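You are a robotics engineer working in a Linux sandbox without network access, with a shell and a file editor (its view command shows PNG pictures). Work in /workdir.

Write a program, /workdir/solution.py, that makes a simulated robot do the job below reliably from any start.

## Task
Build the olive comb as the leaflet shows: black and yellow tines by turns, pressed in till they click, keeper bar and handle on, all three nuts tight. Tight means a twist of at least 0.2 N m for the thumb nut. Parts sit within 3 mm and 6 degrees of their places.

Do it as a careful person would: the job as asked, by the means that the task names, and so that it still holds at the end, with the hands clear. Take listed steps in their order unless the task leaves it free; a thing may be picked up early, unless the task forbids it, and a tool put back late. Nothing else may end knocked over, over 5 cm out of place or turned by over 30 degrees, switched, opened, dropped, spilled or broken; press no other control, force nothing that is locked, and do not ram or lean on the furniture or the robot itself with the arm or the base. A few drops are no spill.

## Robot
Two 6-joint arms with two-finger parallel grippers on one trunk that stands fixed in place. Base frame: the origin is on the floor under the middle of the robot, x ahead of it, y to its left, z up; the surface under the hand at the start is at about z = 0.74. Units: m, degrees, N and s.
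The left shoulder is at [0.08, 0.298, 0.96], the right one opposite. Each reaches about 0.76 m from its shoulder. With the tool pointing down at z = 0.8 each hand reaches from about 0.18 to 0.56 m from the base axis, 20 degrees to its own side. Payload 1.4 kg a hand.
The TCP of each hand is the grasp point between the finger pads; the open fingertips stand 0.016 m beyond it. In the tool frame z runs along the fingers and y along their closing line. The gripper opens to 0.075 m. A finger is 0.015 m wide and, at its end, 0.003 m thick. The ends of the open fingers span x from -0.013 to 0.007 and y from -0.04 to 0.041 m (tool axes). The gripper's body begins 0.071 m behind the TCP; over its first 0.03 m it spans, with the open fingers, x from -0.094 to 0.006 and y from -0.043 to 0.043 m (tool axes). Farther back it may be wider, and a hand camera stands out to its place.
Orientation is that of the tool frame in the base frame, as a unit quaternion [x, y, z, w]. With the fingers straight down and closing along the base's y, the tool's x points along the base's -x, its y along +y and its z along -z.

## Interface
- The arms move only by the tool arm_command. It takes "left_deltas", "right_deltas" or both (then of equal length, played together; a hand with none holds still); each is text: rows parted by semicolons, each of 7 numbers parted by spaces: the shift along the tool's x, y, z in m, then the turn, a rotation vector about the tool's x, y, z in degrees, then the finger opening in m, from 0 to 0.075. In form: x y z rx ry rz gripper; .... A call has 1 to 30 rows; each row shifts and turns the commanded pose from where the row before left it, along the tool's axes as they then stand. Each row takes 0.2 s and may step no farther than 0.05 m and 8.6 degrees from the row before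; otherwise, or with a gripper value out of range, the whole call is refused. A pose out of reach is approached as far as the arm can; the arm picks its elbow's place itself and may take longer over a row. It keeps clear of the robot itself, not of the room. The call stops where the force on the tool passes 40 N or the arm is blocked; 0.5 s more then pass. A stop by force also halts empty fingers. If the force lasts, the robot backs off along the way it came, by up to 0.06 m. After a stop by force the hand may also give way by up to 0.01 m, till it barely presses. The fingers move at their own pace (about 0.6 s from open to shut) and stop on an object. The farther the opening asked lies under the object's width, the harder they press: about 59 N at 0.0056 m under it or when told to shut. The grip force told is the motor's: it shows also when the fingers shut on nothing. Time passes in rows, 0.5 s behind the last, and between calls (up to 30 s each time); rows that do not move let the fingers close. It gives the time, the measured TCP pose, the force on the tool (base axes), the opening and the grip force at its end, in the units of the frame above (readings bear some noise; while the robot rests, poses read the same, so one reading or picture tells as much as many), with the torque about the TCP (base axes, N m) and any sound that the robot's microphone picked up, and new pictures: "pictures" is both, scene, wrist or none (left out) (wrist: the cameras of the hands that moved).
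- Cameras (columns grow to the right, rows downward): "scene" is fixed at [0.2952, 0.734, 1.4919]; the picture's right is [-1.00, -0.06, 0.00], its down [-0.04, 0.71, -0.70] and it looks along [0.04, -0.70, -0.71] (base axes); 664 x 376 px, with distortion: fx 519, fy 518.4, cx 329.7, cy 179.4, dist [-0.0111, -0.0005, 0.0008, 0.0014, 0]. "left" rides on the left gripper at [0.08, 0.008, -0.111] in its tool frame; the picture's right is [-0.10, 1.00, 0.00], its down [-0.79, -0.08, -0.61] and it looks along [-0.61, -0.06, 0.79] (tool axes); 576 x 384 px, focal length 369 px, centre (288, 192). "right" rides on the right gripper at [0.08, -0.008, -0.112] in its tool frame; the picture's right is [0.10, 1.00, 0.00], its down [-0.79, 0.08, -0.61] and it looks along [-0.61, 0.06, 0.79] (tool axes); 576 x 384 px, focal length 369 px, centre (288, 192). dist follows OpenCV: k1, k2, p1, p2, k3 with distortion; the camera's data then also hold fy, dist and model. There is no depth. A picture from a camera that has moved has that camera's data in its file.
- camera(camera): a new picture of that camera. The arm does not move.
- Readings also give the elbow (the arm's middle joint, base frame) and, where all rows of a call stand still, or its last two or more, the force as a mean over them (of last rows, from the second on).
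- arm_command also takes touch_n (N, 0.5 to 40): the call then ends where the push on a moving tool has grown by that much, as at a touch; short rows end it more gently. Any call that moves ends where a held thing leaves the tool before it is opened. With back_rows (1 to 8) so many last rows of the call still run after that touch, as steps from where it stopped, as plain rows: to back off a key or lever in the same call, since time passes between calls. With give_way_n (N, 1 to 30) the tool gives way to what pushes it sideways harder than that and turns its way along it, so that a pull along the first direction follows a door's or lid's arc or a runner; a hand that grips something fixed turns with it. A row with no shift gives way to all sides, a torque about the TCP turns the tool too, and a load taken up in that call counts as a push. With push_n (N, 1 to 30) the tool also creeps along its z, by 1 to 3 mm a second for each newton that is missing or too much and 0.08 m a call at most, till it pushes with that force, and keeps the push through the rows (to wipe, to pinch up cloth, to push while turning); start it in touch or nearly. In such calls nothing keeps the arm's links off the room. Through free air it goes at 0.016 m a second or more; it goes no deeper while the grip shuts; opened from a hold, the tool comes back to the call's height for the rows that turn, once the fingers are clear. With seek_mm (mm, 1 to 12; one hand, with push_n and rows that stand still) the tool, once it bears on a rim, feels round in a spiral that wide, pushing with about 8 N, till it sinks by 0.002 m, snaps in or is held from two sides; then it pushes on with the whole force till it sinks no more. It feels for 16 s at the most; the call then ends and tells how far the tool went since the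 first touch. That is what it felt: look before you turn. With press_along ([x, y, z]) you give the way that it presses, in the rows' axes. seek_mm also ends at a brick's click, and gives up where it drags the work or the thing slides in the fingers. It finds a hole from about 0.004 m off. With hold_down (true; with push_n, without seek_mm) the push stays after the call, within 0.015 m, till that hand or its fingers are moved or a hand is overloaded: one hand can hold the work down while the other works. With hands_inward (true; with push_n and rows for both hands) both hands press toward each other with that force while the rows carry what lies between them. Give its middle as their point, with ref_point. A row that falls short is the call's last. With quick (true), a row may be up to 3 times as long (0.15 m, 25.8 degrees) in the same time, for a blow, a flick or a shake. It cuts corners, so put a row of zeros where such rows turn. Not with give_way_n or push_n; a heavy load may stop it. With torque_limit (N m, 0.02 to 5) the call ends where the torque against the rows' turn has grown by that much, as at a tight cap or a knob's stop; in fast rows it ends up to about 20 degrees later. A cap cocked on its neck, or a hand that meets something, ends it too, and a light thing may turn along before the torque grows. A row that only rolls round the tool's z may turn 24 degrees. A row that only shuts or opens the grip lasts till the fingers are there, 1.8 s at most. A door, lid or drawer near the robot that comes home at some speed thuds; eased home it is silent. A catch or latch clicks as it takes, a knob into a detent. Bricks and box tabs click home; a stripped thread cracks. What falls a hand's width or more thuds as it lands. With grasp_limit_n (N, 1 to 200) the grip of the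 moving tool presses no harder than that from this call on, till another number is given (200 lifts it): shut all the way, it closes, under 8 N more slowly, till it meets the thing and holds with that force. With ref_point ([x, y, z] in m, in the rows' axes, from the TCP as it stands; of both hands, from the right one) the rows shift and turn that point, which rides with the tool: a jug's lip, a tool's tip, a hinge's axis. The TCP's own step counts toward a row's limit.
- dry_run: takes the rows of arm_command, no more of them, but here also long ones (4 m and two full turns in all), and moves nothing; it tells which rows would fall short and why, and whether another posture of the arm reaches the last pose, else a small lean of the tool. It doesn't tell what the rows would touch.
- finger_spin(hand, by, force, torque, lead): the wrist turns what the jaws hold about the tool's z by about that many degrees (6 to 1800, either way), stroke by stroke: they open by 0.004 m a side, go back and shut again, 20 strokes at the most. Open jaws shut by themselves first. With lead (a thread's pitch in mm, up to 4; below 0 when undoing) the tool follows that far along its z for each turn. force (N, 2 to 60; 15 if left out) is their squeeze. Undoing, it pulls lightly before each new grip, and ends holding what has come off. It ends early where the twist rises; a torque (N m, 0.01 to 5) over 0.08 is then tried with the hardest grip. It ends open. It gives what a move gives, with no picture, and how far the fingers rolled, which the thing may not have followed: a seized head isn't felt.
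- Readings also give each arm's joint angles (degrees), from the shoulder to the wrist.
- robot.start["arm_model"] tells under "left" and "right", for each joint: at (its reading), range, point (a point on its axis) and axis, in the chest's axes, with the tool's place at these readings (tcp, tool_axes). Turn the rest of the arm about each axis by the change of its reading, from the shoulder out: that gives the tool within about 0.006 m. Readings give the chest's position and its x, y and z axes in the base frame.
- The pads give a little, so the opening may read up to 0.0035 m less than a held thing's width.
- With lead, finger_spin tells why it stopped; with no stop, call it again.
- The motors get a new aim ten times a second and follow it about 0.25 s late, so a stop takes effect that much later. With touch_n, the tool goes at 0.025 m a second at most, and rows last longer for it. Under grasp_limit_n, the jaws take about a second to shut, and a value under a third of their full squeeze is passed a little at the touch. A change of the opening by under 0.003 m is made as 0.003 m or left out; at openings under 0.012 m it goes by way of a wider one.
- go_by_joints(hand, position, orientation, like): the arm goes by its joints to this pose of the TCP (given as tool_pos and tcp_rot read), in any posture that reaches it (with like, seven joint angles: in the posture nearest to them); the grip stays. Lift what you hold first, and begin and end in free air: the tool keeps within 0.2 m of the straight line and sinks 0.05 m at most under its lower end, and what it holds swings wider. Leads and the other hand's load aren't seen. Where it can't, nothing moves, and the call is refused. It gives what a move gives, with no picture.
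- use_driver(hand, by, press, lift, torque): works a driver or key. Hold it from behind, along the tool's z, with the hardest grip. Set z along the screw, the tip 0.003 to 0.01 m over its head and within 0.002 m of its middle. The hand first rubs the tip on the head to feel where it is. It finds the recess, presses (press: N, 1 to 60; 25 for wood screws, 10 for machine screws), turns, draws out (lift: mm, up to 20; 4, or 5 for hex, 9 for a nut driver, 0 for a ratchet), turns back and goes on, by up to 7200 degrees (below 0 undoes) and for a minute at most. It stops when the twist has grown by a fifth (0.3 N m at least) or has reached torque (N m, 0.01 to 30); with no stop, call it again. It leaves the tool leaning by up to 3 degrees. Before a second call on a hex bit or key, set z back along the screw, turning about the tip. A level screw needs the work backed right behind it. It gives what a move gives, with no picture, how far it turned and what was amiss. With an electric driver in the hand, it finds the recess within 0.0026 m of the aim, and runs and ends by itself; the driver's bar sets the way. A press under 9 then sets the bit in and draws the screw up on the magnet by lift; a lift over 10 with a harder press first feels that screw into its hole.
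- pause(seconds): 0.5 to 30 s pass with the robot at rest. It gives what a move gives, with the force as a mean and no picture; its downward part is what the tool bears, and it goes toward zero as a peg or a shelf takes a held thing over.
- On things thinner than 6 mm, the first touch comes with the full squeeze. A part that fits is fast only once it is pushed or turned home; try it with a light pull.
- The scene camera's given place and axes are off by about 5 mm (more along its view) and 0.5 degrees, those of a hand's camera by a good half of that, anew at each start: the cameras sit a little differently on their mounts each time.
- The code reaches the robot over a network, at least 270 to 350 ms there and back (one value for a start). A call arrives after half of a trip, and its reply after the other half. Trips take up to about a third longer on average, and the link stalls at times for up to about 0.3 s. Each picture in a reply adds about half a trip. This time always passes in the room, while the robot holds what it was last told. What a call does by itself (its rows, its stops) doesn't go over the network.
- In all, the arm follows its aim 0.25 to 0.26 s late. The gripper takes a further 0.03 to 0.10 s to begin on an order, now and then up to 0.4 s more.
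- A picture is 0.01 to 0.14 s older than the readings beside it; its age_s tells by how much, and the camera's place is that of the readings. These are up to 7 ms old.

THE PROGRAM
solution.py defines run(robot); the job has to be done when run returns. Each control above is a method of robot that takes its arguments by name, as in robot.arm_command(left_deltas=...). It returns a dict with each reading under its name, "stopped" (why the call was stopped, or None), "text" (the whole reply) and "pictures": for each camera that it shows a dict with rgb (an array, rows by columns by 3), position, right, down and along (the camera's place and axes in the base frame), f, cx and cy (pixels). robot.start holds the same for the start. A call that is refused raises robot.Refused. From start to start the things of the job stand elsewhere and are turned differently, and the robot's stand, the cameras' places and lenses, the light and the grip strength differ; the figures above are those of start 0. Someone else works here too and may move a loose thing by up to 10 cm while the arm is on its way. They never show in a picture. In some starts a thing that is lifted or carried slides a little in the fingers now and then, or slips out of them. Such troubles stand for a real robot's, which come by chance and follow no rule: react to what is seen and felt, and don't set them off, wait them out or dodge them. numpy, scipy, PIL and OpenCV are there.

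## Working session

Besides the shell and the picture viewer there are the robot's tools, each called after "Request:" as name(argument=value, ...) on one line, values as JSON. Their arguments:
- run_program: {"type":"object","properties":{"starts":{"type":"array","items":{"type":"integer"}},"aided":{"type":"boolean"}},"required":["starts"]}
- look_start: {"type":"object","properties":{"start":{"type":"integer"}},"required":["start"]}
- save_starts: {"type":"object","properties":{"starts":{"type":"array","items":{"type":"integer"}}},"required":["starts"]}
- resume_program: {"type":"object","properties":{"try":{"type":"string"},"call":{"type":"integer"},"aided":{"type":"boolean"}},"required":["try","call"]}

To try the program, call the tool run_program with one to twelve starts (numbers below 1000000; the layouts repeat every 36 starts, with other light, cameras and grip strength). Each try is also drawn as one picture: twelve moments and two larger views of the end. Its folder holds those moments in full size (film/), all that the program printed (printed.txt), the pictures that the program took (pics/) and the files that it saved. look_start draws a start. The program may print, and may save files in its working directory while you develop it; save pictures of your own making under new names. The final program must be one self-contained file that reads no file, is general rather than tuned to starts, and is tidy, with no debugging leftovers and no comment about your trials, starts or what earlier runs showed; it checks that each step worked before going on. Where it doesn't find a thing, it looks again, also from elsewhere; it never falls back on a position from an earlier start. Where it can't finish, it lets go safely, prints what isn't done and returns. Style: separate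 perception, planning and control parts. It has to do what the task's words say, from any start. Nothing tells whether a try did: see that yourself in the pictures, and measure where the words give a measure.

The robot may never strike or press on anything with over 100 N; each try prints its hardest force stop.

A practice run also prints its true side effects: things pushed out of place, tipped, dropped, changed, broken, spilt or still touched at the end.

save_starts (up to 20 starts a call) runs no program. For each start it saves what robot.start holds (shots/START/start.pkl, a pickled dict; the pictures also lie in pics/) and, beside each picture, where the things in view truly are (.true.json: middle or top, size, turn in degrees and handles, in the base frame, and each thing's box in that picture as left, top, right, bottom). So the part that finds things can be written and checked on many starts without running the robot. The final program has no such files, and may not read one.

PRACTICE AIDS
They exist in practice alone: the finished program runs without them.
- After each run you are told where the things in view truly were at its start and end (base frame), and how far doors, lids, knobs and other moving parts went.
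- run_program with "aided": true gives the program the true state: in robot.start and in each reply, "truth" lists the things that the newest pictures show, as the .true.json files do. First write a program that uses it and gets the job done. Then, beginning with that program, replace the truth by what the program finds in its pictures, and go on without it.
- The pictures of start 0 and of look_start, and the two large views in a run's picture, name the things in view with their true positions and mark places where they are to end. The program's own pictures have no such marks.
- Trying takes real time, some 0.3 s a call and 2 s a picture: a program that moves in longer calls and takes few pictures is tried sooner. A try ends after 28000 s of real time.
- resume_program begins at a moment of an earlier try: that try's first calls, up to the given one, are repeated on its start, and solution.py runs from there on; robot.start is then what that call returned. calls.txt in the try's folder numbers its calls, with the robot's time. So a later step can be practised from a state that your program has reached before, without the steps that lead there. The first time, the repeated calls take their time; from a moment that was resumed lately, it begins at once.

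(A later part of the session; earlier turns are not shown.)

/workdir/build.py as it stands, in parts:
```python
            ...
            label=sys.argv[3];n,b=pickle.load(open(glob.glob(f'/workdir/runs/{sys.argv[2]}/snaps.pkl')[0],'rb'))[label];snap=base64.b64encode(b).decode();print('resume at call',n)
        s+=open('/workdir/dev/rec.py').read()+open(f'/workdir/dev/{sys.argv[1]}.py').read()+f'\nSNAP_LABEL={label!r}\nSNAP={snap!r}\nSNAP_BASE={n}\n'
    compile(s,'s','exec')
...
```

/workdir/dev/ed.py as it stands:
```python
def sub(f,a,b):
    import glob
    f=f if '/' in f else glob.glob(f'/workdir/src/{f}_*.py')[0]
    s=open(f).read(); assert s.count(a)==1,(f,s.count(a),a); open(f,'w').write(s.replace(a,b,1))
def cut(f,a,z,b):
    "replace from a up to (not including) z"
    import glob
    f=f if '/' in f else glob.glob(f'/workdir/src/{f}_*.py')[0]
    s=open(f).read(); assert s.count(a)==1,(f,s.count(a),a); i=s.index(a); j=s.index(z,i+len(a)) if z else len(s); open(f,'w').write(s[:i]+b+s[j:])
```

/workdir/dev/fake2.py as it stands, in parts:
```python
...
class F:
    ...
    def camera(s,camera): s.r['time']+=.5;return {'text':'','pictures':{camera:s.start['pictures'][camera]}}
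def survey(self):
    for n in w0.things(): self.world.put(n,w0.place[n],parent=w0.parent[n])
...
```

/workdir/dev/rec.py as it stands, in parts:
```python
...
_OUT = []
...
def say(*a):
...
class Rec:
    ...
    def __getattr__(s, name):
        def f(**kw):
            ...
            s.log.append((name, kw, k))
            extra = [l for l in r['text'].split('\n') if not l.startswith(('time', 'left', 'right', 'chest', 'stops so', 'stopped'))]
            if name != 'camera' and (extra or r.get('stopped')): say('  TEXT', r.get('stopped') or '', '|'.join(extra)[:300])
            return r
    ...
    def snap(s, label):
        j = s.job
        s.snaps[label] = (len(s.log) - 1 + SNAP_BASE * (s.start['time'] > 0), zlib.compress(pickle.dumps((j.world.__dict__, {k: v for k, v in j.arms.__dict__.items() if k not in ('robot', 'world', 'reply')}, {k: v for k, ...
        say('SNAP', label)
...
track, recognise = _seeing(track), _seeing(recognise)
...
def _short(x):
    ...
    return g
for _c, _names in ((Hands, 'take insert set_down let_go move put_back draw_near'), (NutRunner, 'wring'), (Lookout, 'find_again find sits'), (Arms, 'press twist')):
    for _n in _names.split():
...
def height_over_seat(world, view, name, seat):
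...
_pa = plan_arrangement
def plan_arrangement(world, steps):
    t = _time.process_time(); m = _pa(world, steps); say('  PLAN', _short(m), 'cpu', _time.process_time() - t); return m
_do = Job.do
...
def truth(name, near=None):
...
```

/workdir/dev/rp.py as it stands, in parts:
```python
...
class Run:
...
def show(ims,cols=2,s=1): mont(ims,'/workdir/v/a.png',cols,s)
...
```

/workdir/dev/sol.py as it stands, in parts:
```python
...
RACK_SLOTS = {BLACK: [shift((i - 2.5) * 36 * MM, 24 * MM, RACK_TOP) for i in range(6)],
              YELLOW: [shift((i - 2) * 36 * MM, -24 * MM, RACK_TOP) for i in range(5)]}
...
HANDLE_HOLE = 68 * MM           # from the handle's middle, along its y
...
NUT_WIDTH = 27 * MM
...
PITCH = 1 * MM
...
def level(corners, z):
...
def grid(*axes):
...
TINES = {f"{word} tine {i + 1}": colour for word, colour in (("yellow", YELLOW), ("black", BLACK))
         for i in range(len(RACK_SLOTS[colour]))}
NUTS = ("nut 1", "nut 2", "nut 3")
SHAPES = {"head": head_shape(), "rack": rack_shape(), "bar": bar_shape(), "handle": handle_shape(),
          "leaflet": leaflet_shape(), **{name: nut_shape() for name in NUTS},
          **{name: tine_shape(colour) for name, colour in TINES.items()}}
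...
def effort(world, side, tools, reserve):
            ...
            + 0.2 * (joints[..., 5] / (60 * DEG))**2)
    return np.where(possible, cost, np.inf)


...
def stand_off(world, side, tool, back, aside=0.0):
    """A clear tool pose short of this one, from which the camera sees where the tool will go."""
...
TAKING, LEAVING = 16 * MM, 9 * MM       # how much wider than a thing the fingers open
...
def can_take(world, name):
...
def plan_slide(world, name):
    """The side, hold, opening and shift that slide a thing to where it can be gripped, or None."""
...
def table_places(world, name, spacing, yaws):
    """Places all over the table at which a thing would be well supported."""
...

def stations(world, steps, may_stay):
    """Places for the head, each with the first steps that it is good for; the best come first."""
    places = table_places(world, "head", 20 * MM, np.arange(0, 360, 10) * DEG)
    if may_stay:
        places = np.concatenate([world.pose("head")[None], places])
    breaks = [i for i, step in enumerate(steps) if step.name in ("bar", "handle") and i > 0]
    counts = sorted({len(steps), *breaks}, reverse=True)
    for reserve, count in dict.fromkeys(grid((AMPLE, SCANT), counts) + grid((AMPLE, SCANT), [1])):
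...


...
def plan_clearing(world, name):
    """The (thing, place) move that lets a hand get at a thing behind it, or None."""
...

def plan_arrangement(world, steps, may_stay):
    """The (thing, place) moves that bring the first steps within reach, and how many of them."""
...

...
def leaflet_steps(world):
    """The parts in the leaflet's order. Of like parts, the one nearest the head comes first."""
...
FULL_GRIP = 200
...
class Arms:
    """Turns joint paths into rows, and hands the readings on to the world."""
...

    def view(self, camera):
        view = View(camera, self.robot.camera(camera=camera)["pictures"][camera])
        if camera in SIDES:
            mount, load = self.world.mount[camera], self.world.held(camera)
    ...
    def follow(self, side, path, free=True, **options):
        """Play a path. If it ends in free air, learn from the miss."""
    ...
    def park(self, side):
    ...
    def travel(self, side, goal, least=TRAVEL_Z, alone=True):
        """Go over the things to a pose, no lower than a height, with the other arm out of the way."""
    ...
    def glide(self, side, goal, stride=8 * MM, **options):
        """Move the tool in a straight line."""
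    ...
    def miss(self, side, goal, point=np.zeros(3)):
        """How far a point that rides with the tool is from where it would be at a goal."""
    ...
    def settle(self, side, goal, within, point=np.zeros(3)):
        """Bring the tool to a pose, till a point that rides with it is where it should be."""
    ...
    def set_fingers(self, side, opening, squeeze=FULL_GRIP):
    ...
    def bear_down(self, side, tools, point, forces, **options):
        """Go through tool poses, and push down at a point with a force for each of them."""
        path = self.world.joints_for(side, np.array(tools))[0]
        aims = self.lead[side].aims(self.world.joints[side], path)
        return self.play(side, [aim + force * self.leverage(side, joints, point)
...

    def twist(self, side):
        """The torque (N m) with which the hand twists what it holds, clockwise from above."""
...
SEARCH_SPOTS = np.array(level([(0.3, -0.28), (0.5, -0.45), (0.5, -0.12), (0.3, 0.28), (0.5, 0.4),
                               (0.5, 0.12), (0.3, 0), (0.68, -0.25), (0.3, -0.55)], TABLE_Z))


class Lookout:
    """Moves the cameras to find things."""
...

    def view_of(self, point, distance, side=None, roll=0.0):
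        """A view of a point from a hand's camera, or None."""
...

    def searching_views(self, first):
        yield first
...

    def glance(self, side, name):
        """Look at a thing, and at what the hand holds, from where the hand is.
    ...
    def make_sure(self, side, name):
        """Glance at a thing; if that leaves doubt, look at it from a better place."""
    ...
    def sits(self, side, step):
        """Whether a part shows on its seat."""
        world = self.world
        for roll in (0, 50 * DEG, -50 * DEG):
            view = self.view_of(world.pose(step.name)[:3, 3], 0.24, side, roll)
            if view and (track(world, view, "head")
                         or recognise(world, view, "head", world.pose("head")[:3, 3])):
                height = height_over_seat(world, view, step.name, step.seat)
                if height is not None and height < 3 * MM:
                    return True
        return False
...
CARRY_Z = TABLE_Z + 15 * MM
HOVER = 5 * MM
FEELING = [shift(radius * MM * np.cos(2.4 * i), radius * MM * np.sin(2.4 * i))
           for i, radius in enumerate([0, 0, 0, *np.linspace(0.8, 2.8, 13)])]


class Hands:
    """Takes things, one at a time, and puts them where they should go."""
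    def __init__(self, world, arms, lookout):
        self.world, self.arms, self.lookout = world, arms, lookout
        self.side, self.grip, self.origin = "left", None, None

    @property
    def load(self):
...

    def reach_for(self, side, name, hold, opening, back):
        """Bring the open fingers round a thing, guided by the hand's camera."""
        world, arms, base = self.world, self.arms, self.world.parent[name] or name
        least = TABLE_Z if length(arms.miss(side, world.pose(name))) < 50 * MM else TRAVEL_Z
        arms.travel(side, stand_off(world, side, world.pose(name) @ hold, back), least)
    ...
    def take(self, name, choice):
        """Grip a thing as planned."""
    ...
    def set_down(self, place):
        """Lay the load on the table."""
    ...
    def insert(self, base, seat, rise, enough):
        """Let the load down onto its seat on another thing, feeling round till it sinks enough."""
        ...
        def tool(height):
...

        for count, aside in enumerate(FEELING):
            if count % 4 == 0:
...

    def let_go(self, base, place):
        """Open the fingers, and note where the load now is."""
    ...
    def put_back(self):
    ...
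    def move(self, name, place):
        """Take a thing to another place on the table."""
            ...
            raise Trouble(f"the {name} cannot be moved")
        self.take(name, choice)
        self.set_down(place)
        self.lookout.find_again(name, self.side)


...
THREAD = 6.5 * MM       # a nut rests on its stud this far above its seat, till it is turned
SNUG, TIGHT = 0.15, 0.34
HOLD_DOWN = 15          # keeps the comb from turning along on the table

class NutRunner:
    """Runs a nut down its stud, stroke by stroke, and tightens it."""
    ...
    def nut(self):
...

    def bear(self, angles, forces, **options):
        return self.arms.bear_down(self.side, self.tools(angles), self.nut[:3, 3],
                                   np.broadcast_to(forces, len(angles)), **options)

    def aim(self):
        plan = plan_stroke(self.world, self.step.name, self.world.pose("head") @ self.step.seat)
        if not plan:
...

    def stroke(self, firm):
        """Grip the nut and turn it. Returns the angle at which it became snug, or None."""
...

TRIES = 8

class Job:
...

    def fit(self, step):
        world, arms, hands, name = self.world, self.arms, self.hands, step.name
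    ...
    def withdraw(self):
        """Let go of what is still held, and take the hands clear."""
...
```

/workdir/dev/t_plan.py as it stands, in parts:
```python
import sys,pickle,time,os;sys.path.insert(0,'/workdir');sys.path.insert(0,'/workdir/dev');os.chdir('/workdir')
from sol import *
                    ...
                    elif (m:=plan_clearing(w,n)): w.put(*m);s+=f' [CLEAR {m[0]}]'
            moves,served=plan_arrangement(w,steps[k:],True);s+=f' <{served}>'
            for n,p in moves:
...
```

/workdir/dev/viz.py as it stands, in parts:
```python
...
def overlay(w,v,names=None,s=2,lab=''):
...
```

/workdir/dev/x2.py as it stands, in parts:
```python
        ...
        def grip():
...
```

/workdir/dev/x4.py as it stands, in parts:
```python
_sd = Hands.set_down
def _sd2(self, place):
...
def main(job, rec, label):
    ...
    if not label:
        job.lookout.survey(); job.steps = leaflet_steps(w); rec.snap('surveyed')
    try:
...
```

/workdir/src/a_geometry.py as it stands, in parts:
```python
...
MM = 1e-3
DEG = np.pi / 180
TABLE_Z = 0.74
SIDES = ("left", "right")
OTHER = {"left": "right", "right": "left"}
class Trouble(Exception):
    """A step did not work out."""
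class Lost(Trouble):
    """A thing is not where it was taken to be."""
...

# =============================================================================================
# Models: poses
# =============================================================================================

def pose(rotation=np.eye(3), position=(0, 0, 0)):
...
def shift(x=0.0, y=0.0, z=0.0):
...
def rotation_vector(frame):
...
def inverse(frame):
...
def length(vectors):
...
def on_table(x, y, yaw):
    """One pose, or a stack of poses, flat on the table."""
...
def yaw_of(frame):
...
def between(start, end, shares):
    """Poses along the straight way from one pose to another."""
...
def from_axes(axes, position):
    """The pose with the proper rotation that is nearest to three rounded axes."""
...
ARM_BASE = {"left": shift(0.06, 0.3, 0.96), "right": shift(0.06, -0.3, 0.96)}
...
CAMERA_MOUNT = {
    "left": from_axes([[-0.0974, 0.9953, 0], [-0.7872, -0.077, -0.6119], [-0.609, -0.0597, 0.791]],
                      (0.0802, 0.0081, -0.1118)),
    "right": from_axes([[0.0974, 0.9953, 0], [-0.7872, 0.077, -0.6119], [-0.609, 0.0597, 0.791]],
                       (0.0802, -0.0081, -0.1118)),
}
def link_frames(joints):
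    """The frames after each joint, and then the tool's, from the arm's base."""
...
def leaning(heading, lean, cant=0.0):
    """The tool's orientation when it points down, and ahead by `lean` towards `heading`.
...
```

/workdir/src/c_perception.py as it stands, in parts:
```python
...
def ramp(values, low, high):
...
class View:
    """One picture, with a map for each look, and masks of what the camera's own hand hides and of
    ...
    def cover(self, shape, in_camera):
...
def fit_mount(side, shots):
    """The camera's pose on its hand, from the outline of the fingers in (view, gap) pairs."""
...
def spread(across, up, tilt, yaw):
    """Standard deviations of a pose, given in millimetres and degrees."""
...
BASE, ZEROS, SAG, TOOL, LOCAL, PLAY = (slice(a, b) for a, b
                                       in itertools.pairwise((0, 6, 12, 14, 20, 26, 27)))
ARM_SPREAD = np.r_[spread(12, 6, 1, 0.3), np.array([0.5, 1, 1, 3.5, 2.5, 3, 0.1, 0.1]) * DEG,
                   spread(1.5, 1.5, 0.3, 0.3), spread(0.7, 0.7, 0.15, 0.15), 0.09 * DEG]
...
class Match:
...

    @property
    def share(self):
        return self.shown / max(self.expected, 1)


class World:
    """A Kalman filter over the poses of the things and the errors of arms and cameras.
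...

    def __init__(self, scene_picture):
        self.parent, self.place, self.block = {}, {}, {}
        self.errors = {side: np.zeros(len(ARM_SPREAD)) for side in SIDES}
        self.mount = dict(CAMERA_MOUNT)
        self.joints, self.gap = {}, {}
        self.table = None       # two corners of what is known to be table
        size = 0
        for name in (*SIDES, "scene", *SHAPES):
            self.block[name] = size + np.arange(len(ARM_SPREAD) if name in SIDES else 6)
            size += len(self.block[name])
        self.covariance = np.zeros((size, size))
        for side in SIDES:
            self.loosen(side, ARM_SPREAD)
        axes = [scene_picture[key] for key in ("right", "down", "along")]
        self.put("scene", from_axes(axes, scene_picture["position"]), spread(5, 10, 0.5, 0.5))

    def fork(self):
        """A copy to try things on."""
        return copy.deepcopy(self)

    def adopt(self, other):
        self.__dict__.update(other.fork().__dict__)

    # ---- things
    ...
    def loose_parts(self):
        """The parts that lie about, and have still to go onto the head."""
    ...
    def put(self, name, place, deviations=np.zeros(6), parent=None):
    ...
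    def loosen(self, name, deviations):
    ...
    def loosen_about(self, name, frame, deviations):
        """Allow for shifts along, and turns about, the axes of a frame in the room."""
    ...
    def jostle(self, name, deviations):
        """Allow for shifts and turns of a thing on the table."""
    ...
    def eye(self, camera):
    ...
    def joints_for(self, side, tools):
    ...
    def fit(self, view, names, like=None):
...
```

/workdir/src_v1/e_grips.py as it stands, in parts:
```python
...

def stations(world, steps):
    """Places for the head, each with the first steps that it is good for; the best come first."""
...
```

```bash
cd /workdir && export OMP_NUM_THREADS=1 && cat > /tmp/e6.py <<'E'
import sys;sys.path.insert(0,'/workdir/dev')
from ed import *
cut('c','    def __init__(self, scene_picture):','    def fork','''    def __init__(self, scene_picture):
        axes = [scene_picture[key] for key in ("right", "down", "along")]
        self.scene_as_told = from_axes(axes, scene_picture["position"])
        self.mount = dict(CAMERA_MOUNT)
        self.joints, self.gap, self.block = {}, {}, {}
        self.table = None       # two corners of what is known to be table
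        self.mishaps = []       # tool poses that did not work out
        size = 0
        for name in (*SIDES, "scene", *SHAPES):
            self.block[name] = size + np.arange(len(ARM_SPREAD) if name in SIDES else 6)
            size += len(self.block[name])
        self.covariance = np.zeros((size, size))
        self.start_over()

    def start_over(self):
        self.parent, self.place = {}, {}
        self.errors = {side: np.zeros(len(ARM_SPREAD)) for side in SIDES}
        self.covariance *= 0
        for side in SIDES:
            self.loosen(side, ARM_SPREAD)
        self.put("scene", self.scene_as_told, spread(5, 10, 0.5, 0.5))

''')
sub('d','''    return np.where(possible, cost, np.inf)''','''    for mishap in world.mishaps:
        cost = cost + 3 * np.exp(-(((tools - mishap) * [1.5, 1.5, 1.5, 25])**2).sum((-1, -2)))
    return np.where(possible, cost, np.inf)''')
sub('e','def stations(world, steps, may_stay):','def stations(world, steps):')
sub('e','''    places = table_places(world, "head", 20 * MM, np.arange(0, 360, 10) * DEG)
    if may_stay:
        places = np.concatenate([world.pose("head")[None], places])
''','''    places = np.concatenate([world.pose("head")[None],
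                             table_places(world, "head", 20 * MM, np.arange(0, 360, 10) * DEG)])
''')
sub('e','def plan_arrangement(world, steps, may_stay):','def plan_arrangement(world, steps):')
sub('e','stations(world, steps, may_stay):','stations(world, steps):')
sub('/workdir/dev/t_plan.py','steps[k:],True)','steps[k:])')

sub('f','''    def view(self, camera):
        view = View(camera, self.robot.camera(camera=camera)["pictures"][camera])
''','''    def view(self, camera, reply=None):
        view = View(camera, (reply or self.robot.camera(camera=camera))["pictures"][camera])
''')
cut('f','    def twist(',None,'''    def twist(self, side, point):
        """The torque (N m) that the hand puts on what it holds, clockwise round a point."""
        lever = self.world.pose(side)[:3, 3] - point
        return (self.reply[f"{side}_ft_torque"]
                + np.cross(lever, self.reply[f"{side}_contact_force"]))[2]
''')

cut('g','    def survey(self):','    def view_of(','''    def survey(self, start):
        """Find all things, and what the cameras and the arms' readings are off by."""
        world, arms = self.world, self.arms
        world.start_over()
        for side in SIDES:
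            over_table = shift(0.35, ARM_BASE[side][1, 3], 0.97) @ leaning(0, 0)
            arms.travel(side, over_table, alone=False)
            world.mount[side] = fit_mount(side, [(arms.view(side), world.gap[side])])
            arms.park(side)
        for name in ("head", "bar", "handle", "rack", *NUTS):
            world.put(name, np.eye(4))
        for colour, slots in RACK_SLOTS.items():
            for tine, slot in zip((t for t in TINES if TINES[t] == colour), slots):
                world.put(tine, slot, spread(0.2, 0.1, 0.5, 0), "rack")
        scenes = [arms.view("scene"), arms.view("scene", start)]
        world.put("head", [*candidates(world, scenes, "head", WORK_AREA), on_table(0.4, 0, 0)][0])
        find_leaflet(world, scenes)
        self.find("head", scenes, "right")
        self.calibrate("right", "head", (50, -50))
        right = self.overviews(SEARCH_SPOTS[:3])
        for name in (*NUTS, "handle", "bar"):
            self.find(name, scenes[:1] + right, "right")
        left = self.overviews(SEARCH_SPOTS[3:5])
        self.find("rack", scenes[:1] + left, "left")
        self.calibrate("left", "rack", (50, -50))
        self.link_arms()
        if not find_leaflet(world, scenes):
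            find_leaflet(world, self.overviews(BACK_OF_TABLE))
        find_table(world, scenes[:1] + right + left)

    def overviews(self, spots):
        return list(filter(None, [self.view_of(spot, 0.42) for spot in spots]))

    def calibrate(self, side, name, rolls):
        """Look at a thing from several sides, which shows what the arm's readings are off by."""
        for roll in rolls:
            self.spot(side, name, self.world.pose(name), 0.3, roll * DEG)

    def link_arms(self):
        """Let the arms look at the head by turns, which ties together what the two of them see."""
        world, head = self.world, self.world.pose("head")
        view = self.view_of(head[:3, 3], 0.3, "left")
        if not (view and recognise(world, view, "head", head, unmoved=True)):
            raise Lost("head")
        self.calibrate("left", "head", [-50])
        view = self.view_of(head[:3, 3], 0.3, "right")
        if not (view and track(world, view, "head")):
            raise Lost("head")

''')
cut('g','    def searching_views(','    def glance(','''    def spot(self, side, name, middle, distance, roll=0.0):
        """A view towards a pose in which a thing was made out, or None."""
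        world, view = self.world, self.view_of(middle[:3, 3], distance, side, roll)
        if view and (track(world, view, name) or recognise(world, view, name, world.pose(name))):
            return view
        return None

    def searching_views(self, first):
        yield first
        for side in itertools.filterfalse(self.world.held, SIDES):
            self.arms.park(side)
        yield [self.arms.view("scene")]
        for spot in SEARCH_SPOTS:
            yield [self.view_of(spot, 0.4, roll=25 * DEG)]

    def find(self, name, first, side=None):
        """Search for a thing in some first views and then all over, and make sure from near."""
        for views in self.searching_views(first):
            for place in candidates(self.world, filter(None, views), name, WORK_AREA)[:2]:
                near = self.view_of(place[:3, 3], 0.32, side)
                if near and recognise(self.world, near, name, place):
                    return
        raise Lost(name)

    def find_again(self, name, side=None):
        world, before = self.world, self.world.pose(name)
        view = self.view_of(before[:3, 3], 0.36, side)
        if not (view and (recognise(world, view, name, before) or track(world, view, name))):
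            self.find(name, [view], side)

    def review(self, side, point):
        """Make sure that no loose part has been moved from round about a point."""
        view = self.view_of(point, 0.33, side)
        for name in self.world.loose_parts() if view else ():
            if track(self.world, view, name) is False:
                raise Lost(name)

''')
cut('g','        world = self.world\n        for roll in (0, 50 * DEG','''

# =============================================================================================
# Job: handling''','''        for roll in (0, 50 * DEG, -50 * DEG):
            view = self.spot(side, "head", self.world.pose(step.name), 0.24, roll)
            height = view and height_over_seat(self.world, view, step.name, step.seat)
            if height is not None and height < 3 * MM:
                return True
        return False
''')
sub('g','''(0.3, -0.55)], TABLE_Z))
''','''(0.3, -0.55)], TABLE_Z))
BACK_OF_TABLE = np.array(level([(0.8, -0.15), (0.8, 0.2)], TABLE_Z + 0.1))
''')
sub('g','''           for i, radius in enumerate([0, 0, 0, *np.linspace(0.8, 2.8, 13)])]
''','''           for i, radius in enumerate([0, 0, 0, *np.linspace(0.8, 2.6, 9)])]
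STIRRING = [shift(radius * MM * np.cos(4.5 * radius), radius * MM * np.sin(4.5 * radius))
            for radius in 4 * np.sqrt(np.linspace(0, 1, 30))]
LIGHT_PUSH = 4
''')
sub('g','''        least = TABLE_Z if length(arms.miss''','''        self.intent = world.pose(name) @ hold
        least = TABLE_Z if length(arms.miss''')
sub('g','''        self.side, self.grip, self.origin = "left", None, None
''','''        self.side, self.grip, self.origin = "left", None, None
        self.intent = np.eye(4)     # the tool pose that the last move was for
''')
cut('g','        for count, aside in enumerate(FEELING):','    def let_go','''        def sink(aside):
            """Lower the load till it meets something; returns how far above its seat that is."""
            for height in [*np.arange(rise - 10 * MM, 8 * MM, -22 * MM), -MM]:
                if arms.miss(side, tool(0))[2] > height:
                    arms.glide(side, aside @ tool(height), 6 * MM, free=False)
                if arms.miss(side, tool(0))[2] > height + 5 * MM:
                    break
            return arms.miss(side, tool(0))[2]

        self.intent = tool(0)
        for count, aside in enumerate(FEELING):
            if count % 4 == 0:
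                offsets = (25 * MM, 45 * MM) if name == "bar" else (55 * MM, 0)
                arms.travel(side, stand_off(world, side, tool(rise + HOVER), *offsets), CARRY_Z)
                self.lookout.make_sure(side, base)
                arms.travel(side, tool(rise + HOVER), CARRY_Z)
                arms.settle(side, tool(rise + HOVER), 2 * MM, self.leading_point)
            self.lookout.glance(side, base)
            arms.settle(side, aside @ tool(rise + HOVER), 0.8 * MM, self.leading_point)
            above = sink(aside)
            if above > enough and name == "handle":
                arms.bear_down(side, STIRRING @ tool(above), world.pose(side)[:3, 3], LIGHT_PUSH)
                world.jostle(base, 2 * TOUCHED)
                above = sink(aside)
            if above < enough:
                return
            world.jostle(base, TOUCHED / 2)
            arms.glide(side, aside @ tool(rise + HOVER))
        raise Trouble(f"the {name} does not go onto its seat")

''')
sub('g','''    def reach_for(self''','''    @property
    def leading_point(self):
        """The point of the load that has to find its seat, in the tool's frame."""
        return (self.world.place[self.load] @ shift(y=HANDLE_HOLE * (self.load == "handle")))[:3, 3]

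    def reach_for(self''')
sub('g','''        self.take(name, choice)
        self.set_down(place)
        self.lookout.find_again(name, self.side)
''','''        self.lookout.review(SIDES[choice[0]], place[:3, 3])
        self.take(name, choice)
        self.set_down(place)
        self.lookout.find_again(name, self.side)

    def slide(self, name, side, hold, opening, way):
        """Bear lightly on a thing's top, and take it along the table."""
        world, arms = self.world, self.arms
        self.reach_for(side, name, shift(z=HOVER) @ hold, opening, 50 * MM)
        start = world.pose(name)
        tools = between(start, way @ start, np.linspace(-0.35, 1.2, 20).clip(0, 1)) @ hold
        arms.glide(side, tools[0], free=False)
        arms.bear_down(side, tools, start[:3, 3], LIGHT_PUSH * ramp(np.arange(len(tools)), -1, 2))
        arms.glide(side, shift(z=HOVER) @ tools[-1])
        world.place[name] = way @ start
        world.jostle(name, NUDGED)
        self.lookout.find_again(name, side)

    def bring_within_reach(self, name):
        """If no hand can grip a loose part, slide it, or take away what lies before it."""
        for _ in range(3):
            if can_take(self.world, name):
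                break
            if sliding := plan_slide(self.world, name):
                self.slide(name, *sliding)
            elif clearing := plan_clearing(self.world, name):
                self.move(*clearing)
''')
sub('f','''        """Go through tool poses, and push down at a point with a force for each of them."""
        path = self.world.joints_for(side, np.array(tools))[0]
''','''        """Go through tool poses, and push down at a point with one force, or one for each."""
        path = self.world.joints_for(side, np.array(tools))[0]
        forces = np.broadcast_to(forces, len(path))
''')
cut('g','SNUG, TIGHT = ','class NutRunner','''SNUG, TIGHT = 0.15, 0.36    # N m as they are read, which is with the joints' friction
HOLD_DOWN = 25          # keeps the comb from turning along on the table
FOOTING = 18 * MM       # it does so better if it bears this much nearer to the head's middle


''')
cut('g','    def bear(self','    def aim(','''    def bear(self, angles, forces, **options):
        inward = -np.sign(self.step.seat[0, 3]) * self.world.pose("head")[:3, 0]
        return self.arms.bear_down(self.side, self.tools(angles),
                                   self.nut[:3, 3] + FOOTING * inward, forces, **options)

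''')
cut('g','    def stroke(self, firm):','''

# =============================================================================================
# Job: the steps''','''    def grip(self, firm):
        self.arms.set_fingers(self.side, 0, FULL_GRIP if firm else 15)
        if abs(self.world.gap[self.side] - NUT_WIDTH + MM) > 3 * MM:
            self.arms.set_fingers(self.side, NUT_WIDTH + LEAVING)
            raise Lost("head")
        if firm:
            self.bear([0] * 4, np.linspace(6, HOLD_DOWN, 4))

    def release(self, bearing_down, drift):
        """Let go of the nut, and note how far it has gone down and the head may have turned."""
        world, name = self.world, self.step.name
        angle = -yaw_of(inverse(self.nut) @ world.pose(self.side) @ inverse(self.hold))
        if bearing_down:
            self.bear([angle - 2 * DEG] * 4, np.linspace(HOLD_DOWN, 0, 4))
        self.arms.set_fingers(self.side, NUT_WIDTH + LEAVING)
        sunk = min(PITCH * angle / (2 * np.pi), self.height)
        world.place[name] = shift(z=-sunk) @ world.place[name]
        world.loosen_about("head", self.nut, spread(1.5, 0, 0, drift))

    def stroke(self):
        """Grip the nut, turn it and let it go. Tells whether it became snug."""
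        firm = self.height < 1.4 * PITCH
        self.grip(firm)
        angles = np.arange(self.span, DEG, -15 * DEG)[::-1]
        free = self.bear(angles, HOLD_DOWN * firm, torque_limit=SNUG)
        snug = "torque" in (self.arms.reply["stopped"] or "")
        self.release(firm and free, 0.6 if free else 5)
        if not free and not snug:
            raise Trouble(f"the {self.side} arm was stopped as it turned the {self.step.name}")
        return snug

    def run_down(self):
        turned = 0.0
        for strokes in itertools.count():
            if strokes % 4 == 0:
                self.aim()
            else:
                back = self.tools(np.arange(0, self.span - DEG, 15 * DEG)[::-1])
                self.arms.follow(self.side, self.world.joints_for(self.side, np.array(back))[0],
                                 quick=True)
            if self.stroke():
                return
            turned += self.span
            if turned / (2 * np.pi) > 1.6 * THREAD / PITCH:
                raise Trouble(f"the {self.step.name} does not take the thread")

    def wring(self):
        """Turn the snug nut on, little by little. Tells whether it came to bear enough twist."""
        self.aim()
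        self.grip(firm=True)
        twists = []
        for angle in np.arange(4, 50, 4) * DEG:
            self.bear([angle], HOLD_DOWN)
            twists.append(self.arms.twist(self.side, self.nut[:3, 3]))
            if len(twists) > 6 and np.mean(twists[-4:]) >= TIGHT:
                break
        self.release(True, 5)
        return np.mean(twists[-4:]) >= TIGHT

    def tighten(self):
        for _ in range(3):
            self.run_down()
            if self.wring():
                return
        raise Trouble(f"the {self.step.name} does not get tight")
''')
cut('g','TRIES = 8','    def fit(self, step):','''SURVEYS, TRIES = 3, 12


class Job:
    def __init__(self, robot):
        self.start = robot.start
        self.world = World(robot.start["pictures"]["scene"])
        self.arms = Arms(robot, self.world)
        self.lookout = Lookout(self.world, self.arms)
        self.hands = Hands(self.world, self.arms, self.lookout)
        self.steps = None
        self.arranged = 0       # the number of next steps for which the things are well placed

    def build(self):
        self.look_round()
        while self.steps:
            self.persist(self.steps[0])
            self.steps.pop(0)

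    def look_round(self):
        for _ in range(SURVEYS):
            try:
                self.lookout.survey(self.start)
                self.steps = leaflet_steps(self.world)
                return
            except Trouble as new:
                trouble = new
        raise trouble

    def persist(self, step):
        """Do a step; after trouble, set right what can be set right and go on with it."""
        trouble = None
        for _ in range(TRIES):
            try:
                if isinstance(trouble, Lost):
                    self.lookout.find_again(trouble.name)
                elif trouble and self.hands.load:
                    self.hands.put_back()
                return self.do(step)
            except Trouble as new:
                trouble, self.arranged = new, 0
                self.world.mishaps.append(self.hands.intent)
        raise trouble

    def arrange(self):
        for name in self.world.loose_parts():
            self.hands.bring_within_reach(name)
        moves, served = plan_arrangement(self.world, self.steps)
        for name, place in moves:
            self.hands.move(name, place)
        self.arranged = served

    def do(self, step):
        if self.arranged <= 0 and not self.hands.load:
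            self.arrange()
        if self.world.parent[step.name] != "head":
            self.fit(step)
        if step.name in NUTS:
            NutRunner(self.hands, step).tighten()
            self.arranged = 0       # the head has crept while the nut was turned
        if step.name not in TINES and not self.lookout.sits(self.hands.side, step):
            raise Trouble(f"the {step.name} does not sit on its seat")
        self.arranged -= 1

''')
r='/workdir/dev/rec.py'
sub(r,"if k not in ('arms', 'world', 'lookout', 'hands')}","if k not in ('arms', 'world', 'lookout', 'hands', 'start')}")
sub(r,"put_back draw_near'), (NutRunner, 'wring'), (Lookout, 'find_again find sits')","put_back slide'), (NutRunner, 'wring run_down'), (Lookout, 'survey find_again find sits review')")
cut(r,"_sd = Hands.set_down",None,"")
sub(r,"if not l.startswith(('time', 'left', 'right', 'chest', 'stops so', 'stopped'))]","if 'out of reach' in l or not l.startswith(('time', 'left', 'right', 'chest', 'stops so', 'stopped'))]")
sub(r,"say('  PLAN', _short(m),","say('  PLAN', _short(m[::-1]),")
sub('/workdir/dev/x4.py',"job.lookout.survey(); job.steps = leaflet_steps(w);","job.look_round();")
E
python /tmp/e6.py; cat > dev/x7.py <<'E'
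def _wr(self):
    self.aim(); self.grip(firm=True); w = self.world
    for angle in np.arange(0, min(self.span / DEG, 76) + 1, 4) * DEG:
        self.bear([angle], HOLD_DOWN); r = self.arms.reply
        tw = self.arms.twist(self.side, self.nut[:3, 3]); _OUT.pop(); _OUT.pop()
        if round(angle / DEG) % 8 == 0: self.arms.view(self.side); t = (truth('nut', self.nut[:3, 3]), truth('head'))
        else: t = ''
        say('WR', round(angle / DEG), float(tw), r[self.side + '_ft_torque'], r[self.side + '_contact_force'], t)
    self.release(True, 10)
    return True
NutRunner.wring = _wr
def probe_body(job, rec):
    w, a = job.world, job.arms
    rng = np.random.default_rng(1); out = []
    for side in SIDES:
        a.park(OTHER[side]); sg = 1 if side == 'left' else -1
        a.travel(side, shift(0.35, sg * 0.3, 0.97) @ leaning(0, 0), alone=False)
        T0 = ARM_BASE[side] @ link_frames(a.aim[side])[-1]
        for y, hd in grid((0.1, 0.3), (-90, 0, 90)):
            Ts = np.array([shift(x, y * sg, 0.76) @ leaning(hd * DEG, 0) for x in np.arange(0.3, 0.15, -0.008)]); seq = [T0, *Ts]
            rows = '; '.join(' '.join('%.5f' % v for v in (*(inverse(p) @ r)[:3, 3], *(rotation_vector(inverse(p) @ r) / DEG), .04)) for p, r in zip(seq, seq[1:]))
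            t = rec.robot.dry_run(**{side + '_deltas': rows})['text']
            import re
            m = re.search(r'\(row (\d+): ([^;]*); short by ([\d.]+) m', t)
            out.append(round((Ts[int(m[1]) - 1][0, 3] + float(m[3])) * 1e3) if m and 'body' in m[2] else 0)
        say('BODY', side, out[-6:], (w.errors[side][:3] / MM).round(), (w.errors[side][ZEROS] / DEG).round(1))
def main(job, rec, label):
    w, a = job.world, job.arms
    if not label:
        job.look_round(); probe_body(job, rec); job.steps = [job.steps[i] for i in (11, 12, 14, 15)]; rec.snap('surveyed')
    try:
        while job.steps:
            rec.snap(job.steps[0].name)
            job.persist(job.steps[0]); job.steps.pop(0)
        print('done')
    except Trouble as t: print('GAVE UP', t); say('GAVE UP', t)
    job.withdraw()
E
python build.py x4; cat dev/fake2.py | head -70; time python dev/fake2.py 34; tail -5 /tmp/out.txt | cut -c1-200; grep -c TROUBLE /tmp/out.txt
```

```text
# kinematic dry test with perception stubbed out
import sys,pickle,numpy as np,os,time
sys.path.insert(0,'/workdir');sys.path.insert(0,'/workdir/dev')
import t_plan
import solution as S
from scipy.spatial.transform import Rotation as R
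i=int(sys.argv[1]);w0=t_plan.mk(i);os.chdir('/tmp')
class F:
    class Refused(Exception): pass
    def __init__(s,i):
        s.start=pickle.load(open(f'/workdir/shots/{i}/start.pkl','rb'));s.r=dict(s.start);s.T={h:S.pose(R.from_quat(s.r[h+'_tcp_rot']).as_matrix(),s.r[h+'_tool_pos']) for h in S.SIDES};s.n=0
    def arm_command(s,**k):
        s.r['stopped']=None;s.r['text']='snap';s.r['left_ft_torque']=s.r['right_ft_torque']=[0,0,.4]
        for h in S.SIDES:
            if h+'_deltas' in k:
                rows=np.array([[float(x) for x in r.split()] for r in k[h+'_deltas'].split(';')]);m=3 if k.get('quick') else 1
                assert np.linalg.norm(rows[:,:3],axis=1).max()<.05*m and np.linalg.norm(rows[:,3:6],axis=1).max()<8.6*m and len(rows)<=30
                if 'torque_limit' in k and s.n>=19: rows=rows[:1]
                for r in rows: s.T[h]=s.T[h]@S.nudge(np.r_[r[:3],r[3:6]*S.DEG])
                q=S.solve_joints(S.inverse(S.ARM_BASE[h])@s.T[h])[0];g=rows[-1,6]
                if g>0: s.r[h+'_finger_gap']=g;s.g=g
                else: s.r[h+'_finger_gap']=s.g-.016 if abs(s.g-.036)>1e-4 else .0265
                s.r.update({h+'_tool_pos':s.T[h][:3,3],h+'_tcp_rot':R.from_matrix(s.T[h][:3,:3]).as_quat(),h+'_joint angles':np.insert(q/S.DEG*S.READING_SIGNS[h]+S.READING_ZEROS,2,0)})
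                s.r['time']+=.2*len(rows)+.9
        if 'torque_limit' in k:
            s.n+=1
            if s.n>=20: s.r['stopped']='torque'
        if abs(getattr(s,'g',0)-.043)<1e-4: s.n=0
        return {**s.r,'pictures':{}}
    def camera(s,camera): s.r['time']+=.5;return {'text':'','pictures':{camera:s.start['pictures'][camera]}}
def survey(self):
    for n in w0.things(): self.world.put(n,w0.place[n],parent=w0.parent[n])
    self.world.table=w0.table
S.Lookout.survey=survey;S.track=lambda *a:True;S.recognise=lambda *a:True;S.height_over_seat=lambda *a:0.0
S.run(F(i))
done
[587 1328]     travel r [410. -45. 910.] lean 12 miss [-0.1  0.1  0.1] bias [ 0.  0. -0.  0.  0.  0.] [0.3 0.  0.1 0.2 0.1 0. ] F [-0.1, -0.4, 0.0] gap 36.0
[588 1328] < sits True
[589 1333]   TEXT  snap
[589 1333]     travel r [ 200. -500. 1000.] lean 0 miss [-0.1  0.1  0. ] bias [ 0.  0. -0. -0.  0.  0.] [0.3 0.  0.1 0.2 0.1 0. ] F [-0.1, -0.4, 0.0] gap 36.0
[589 1333] real time 49.81 cpu 50.52 pictures 105
0Traceback (most recent call last):
  File "/tmp/e6.py", line 389, in <module>
    cut(r,"_sd = Hands.set_down",None,"")
    ~~~^^^^^^^^^^^^^^^^^^^^^^^^^^^^^^^^^^
  File "/workdir/dev/ed.py", line 9, in cut
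    s=open(f).read(); assert s.count(a)==1,(f,s.count(a),a); i=s.index(a); j=s.index(z,i+len(a)) if z else len(s); open(f,'w').write(s[:i]+b+s[j:])
                             ^^^^^^^^^^^^^
AssertionError: ('/workdir/dev/rec.py', 0, '_sd = Hands.set_down')

real	0m50.673s
user	0m48.703s
sys	0m1.875s
```

```bash
cd /workdir && export OMP_NUM_THREADS=1 && cat > /tmp/e7.py <<'E'
import sys;sys.path.insert(0,'/workdir/dev')
from ed import *
r='/workdir/dev/rec.py'
cut('/workdir/dev/x4.py',"_sd = Hands.set_down","def main","")
sub(r,"if not l.startswith(('time', 'left', 'right', 'chest', 'stops so', 'stopped'))]","if 'out of reach' in l or not l.startswith(('time', 'left', 'right', 'chest', 'stops so', 'stopped'))]")
sub(r,"say('  PLAN', _short(m),","say('  PLAN', _short(m[::-1]),")
sub('/workdir/dev/x4.py',"job.lookout.survey(); job.steps = leaflet_steps(w);","job.look_round();")
sub('/workdir/dev/fake2.py',"def survey(self):","def survey(self,s):")
E
python /tmp/e7.py; python build.py x7; cat > dev/t_mask.py <<'E'
from rp import *
ims=[]
for s,i in ((37,522),(40,564),(44,613),(38,496)):
    R=Run(f'015_start{s}');w,v=R.view(i);v.cover(SHAPES['handle'],inverse(w.mount[v.camera])@w.place['handle'])
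    b=w.place['handle'];w.loosen_about('handle',w.pose(v.camera),SLID);print(track(w,v,'handle'),(inverse(b)@w.place['handle'])[:3,3]*1e3,recognise(w.fork(),v,'head',w.pose('head')))
    a=overlay(w,v,['handle'],1,f'{s}:{i}');a[v.hidden>0,0]=160;a[(v.covered>v.hidden),1]//=2;ims.append(a)
show(ims,2,1)
E
cd dev; python t_mask.py
```

```text
True [ 0.01 -0.68  0.09] False
True [-0.01 -0.86  0.05] False
True [-0.08 -2.02  1.14] False
True [ 0.13 -0.8  -0.07] True
```

View /workdir/v/a.png

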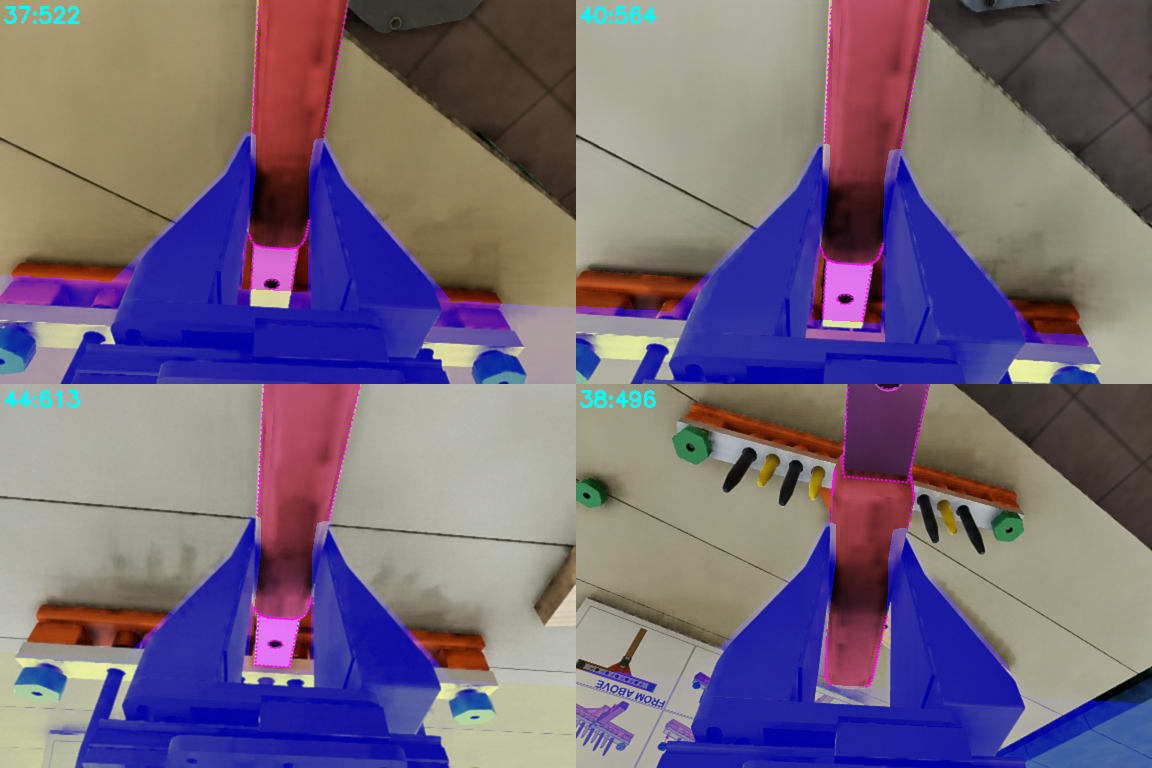

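```bash
cd /workdir && ls && ls dev runs | head -120 && wc -l src/*.py && cat dev/x7.py
```

```text
build.py
dev
k0.py
mont.py
pics
runs
shots
solution.py
src
src_v0
src_v1
start0
tab.py
v
dev:
ba0.pkl
ba0.py
ba1.pkl
ba1.py
base0.py
body.py
body2.py
data.py
drift.py
e1.py
e2.py
e3.py
ed.py
err.py
err2.py
fake.py
fake2.py
farnuts.py
fing.pkl
fing.py
fing2.py
fit0.py
held.py
hfit.py
hpics.py
lagdata.py
leaf.pkl
lg.sh
models0.py
pathchk.py
pecks.py
rec.py
rp.py
show1.py
sol.py
someone.py
t1.py
t2.py
t3.py
t4.py
t5.py
t6.py
t_acq.py
t_hand.py
t_leaf.py
t_mask.py
t_plan.py
t_scene.py
t_table.py
t_tine.py
tight.py
top.py
tr.sh
viz.py
x1.py
x2.py
x3.py
x4.py
x5.py
x6.py
x7.py

runs:
003_start5
004_start0
005_start0
005_start11
005_start2
005_start25
006_start20
007_start25
008_start11
009_start11
010_start11
011_start11
011_start13
011_start16
011_start20
012_start11
012_start13
012_start16
012_start20
013_start11
014_start13
015_start36
015_start37
015_start38
015_start39
015_start40
015_start41
015_start42
015_start43
015_start44
015_start45
015_start46
015_start47
016_start48
016_start49
017_start100
017_start101
   203 src/a_geometry.py
   296 src/b_shapes.py
   642 src/c_perception.py
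   147 src/d_planning.py
   357 src/e_grips.py
   194 src/f_control.py
   520 src/g_job.py
  2359 total
def _wr(self):
    self.aim(); self.grip(firm=True); w = self.world
    for angle in np.arange(0, min(self.span / DEG, 76) + 1, 4) * DEG:
        self.bear([angle], HOLD_DOWN); r = self.arms.reply
        tw = self.arms.twist(self.side, self.nut[:3, 3]); _OUT.pop(); _OUT.pop()
        if round(angle / DEG) % 8 == 0: self.arms.view(self.side); t = (truth('nut', self.nut[:3, 3]), truth('head'))
        else: t = ''
        say('WR', round(angle / DEG), float(tw), r[self.side + '_ft_torque'], r[self.side + '_contact_force'], t)
    self.release(True, 10)
    return True
NutRunner.wring = _wr
def probe_body(job, rec):
    w, a = job.world, job.arms
    rng = np.random.default_rng(1); out = []
    for side in SIDES:
        a.park(OTHER[side]); sg = 1 if side == 'left' else -1
        a.travel(side, shift(0.35, sg * 0.3, 0.97) @ leaning(0, 0), alone=False)
        T0 = ARM_BASE[side] @ link_frames(a.aim[side])[-1]
        for y, hd in grid((0.1, 0.3), (-90, 0, 90)):
            Ts = np.array([shift(x, y * sg, 0.76) @ leaning(hd * DEG, 0) for x in np.arange(0.3, 0.15, -0.008)]); seq = [T0, *Ts]
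            rows = '; '.join(' '.join('%.5f' % v for v in (*(inverse(p) @ r)[:3, 3], *(rotation_vector(inverse(p) @ r) / DEG), .04)) for p, r in zip(seq, seq[1:]))
            t = rec.robot.dry_run(**{side + '_deltas': rows})['text']
            import re
            m = re.search(r'\(row (\d+): ([^;]*); short by ([\d.]+) m', t)
            out.append(round((Ts[int(m[1]) - 1][0, 3] + float(m[3])) * 1e3) if m and 'body' in m[2] else 0)
        say('BODY', side, out[-6:], (w.errors[side][:3] / MM).round(), (w.errors[side][ZEROS] / DEG).round(1))
def main(job, rec, label):
    w, a = job.world, job.arms
    if not label:
        job.look_round(); probe_body(job, rec); job.steps = [job.steps[i] for i in (11, 12, 14, 15)]; rec.snap('surveyed')
    try:
        while job.steps:
            rec.snap(job.steps[0].name)
            job.persist(job.steps[0]); job.steps.pop(0)
        print('done')
    except Trouble as t: print('GAVE UP', t); say('GAVE UP', t)
    job.withdraw()
```

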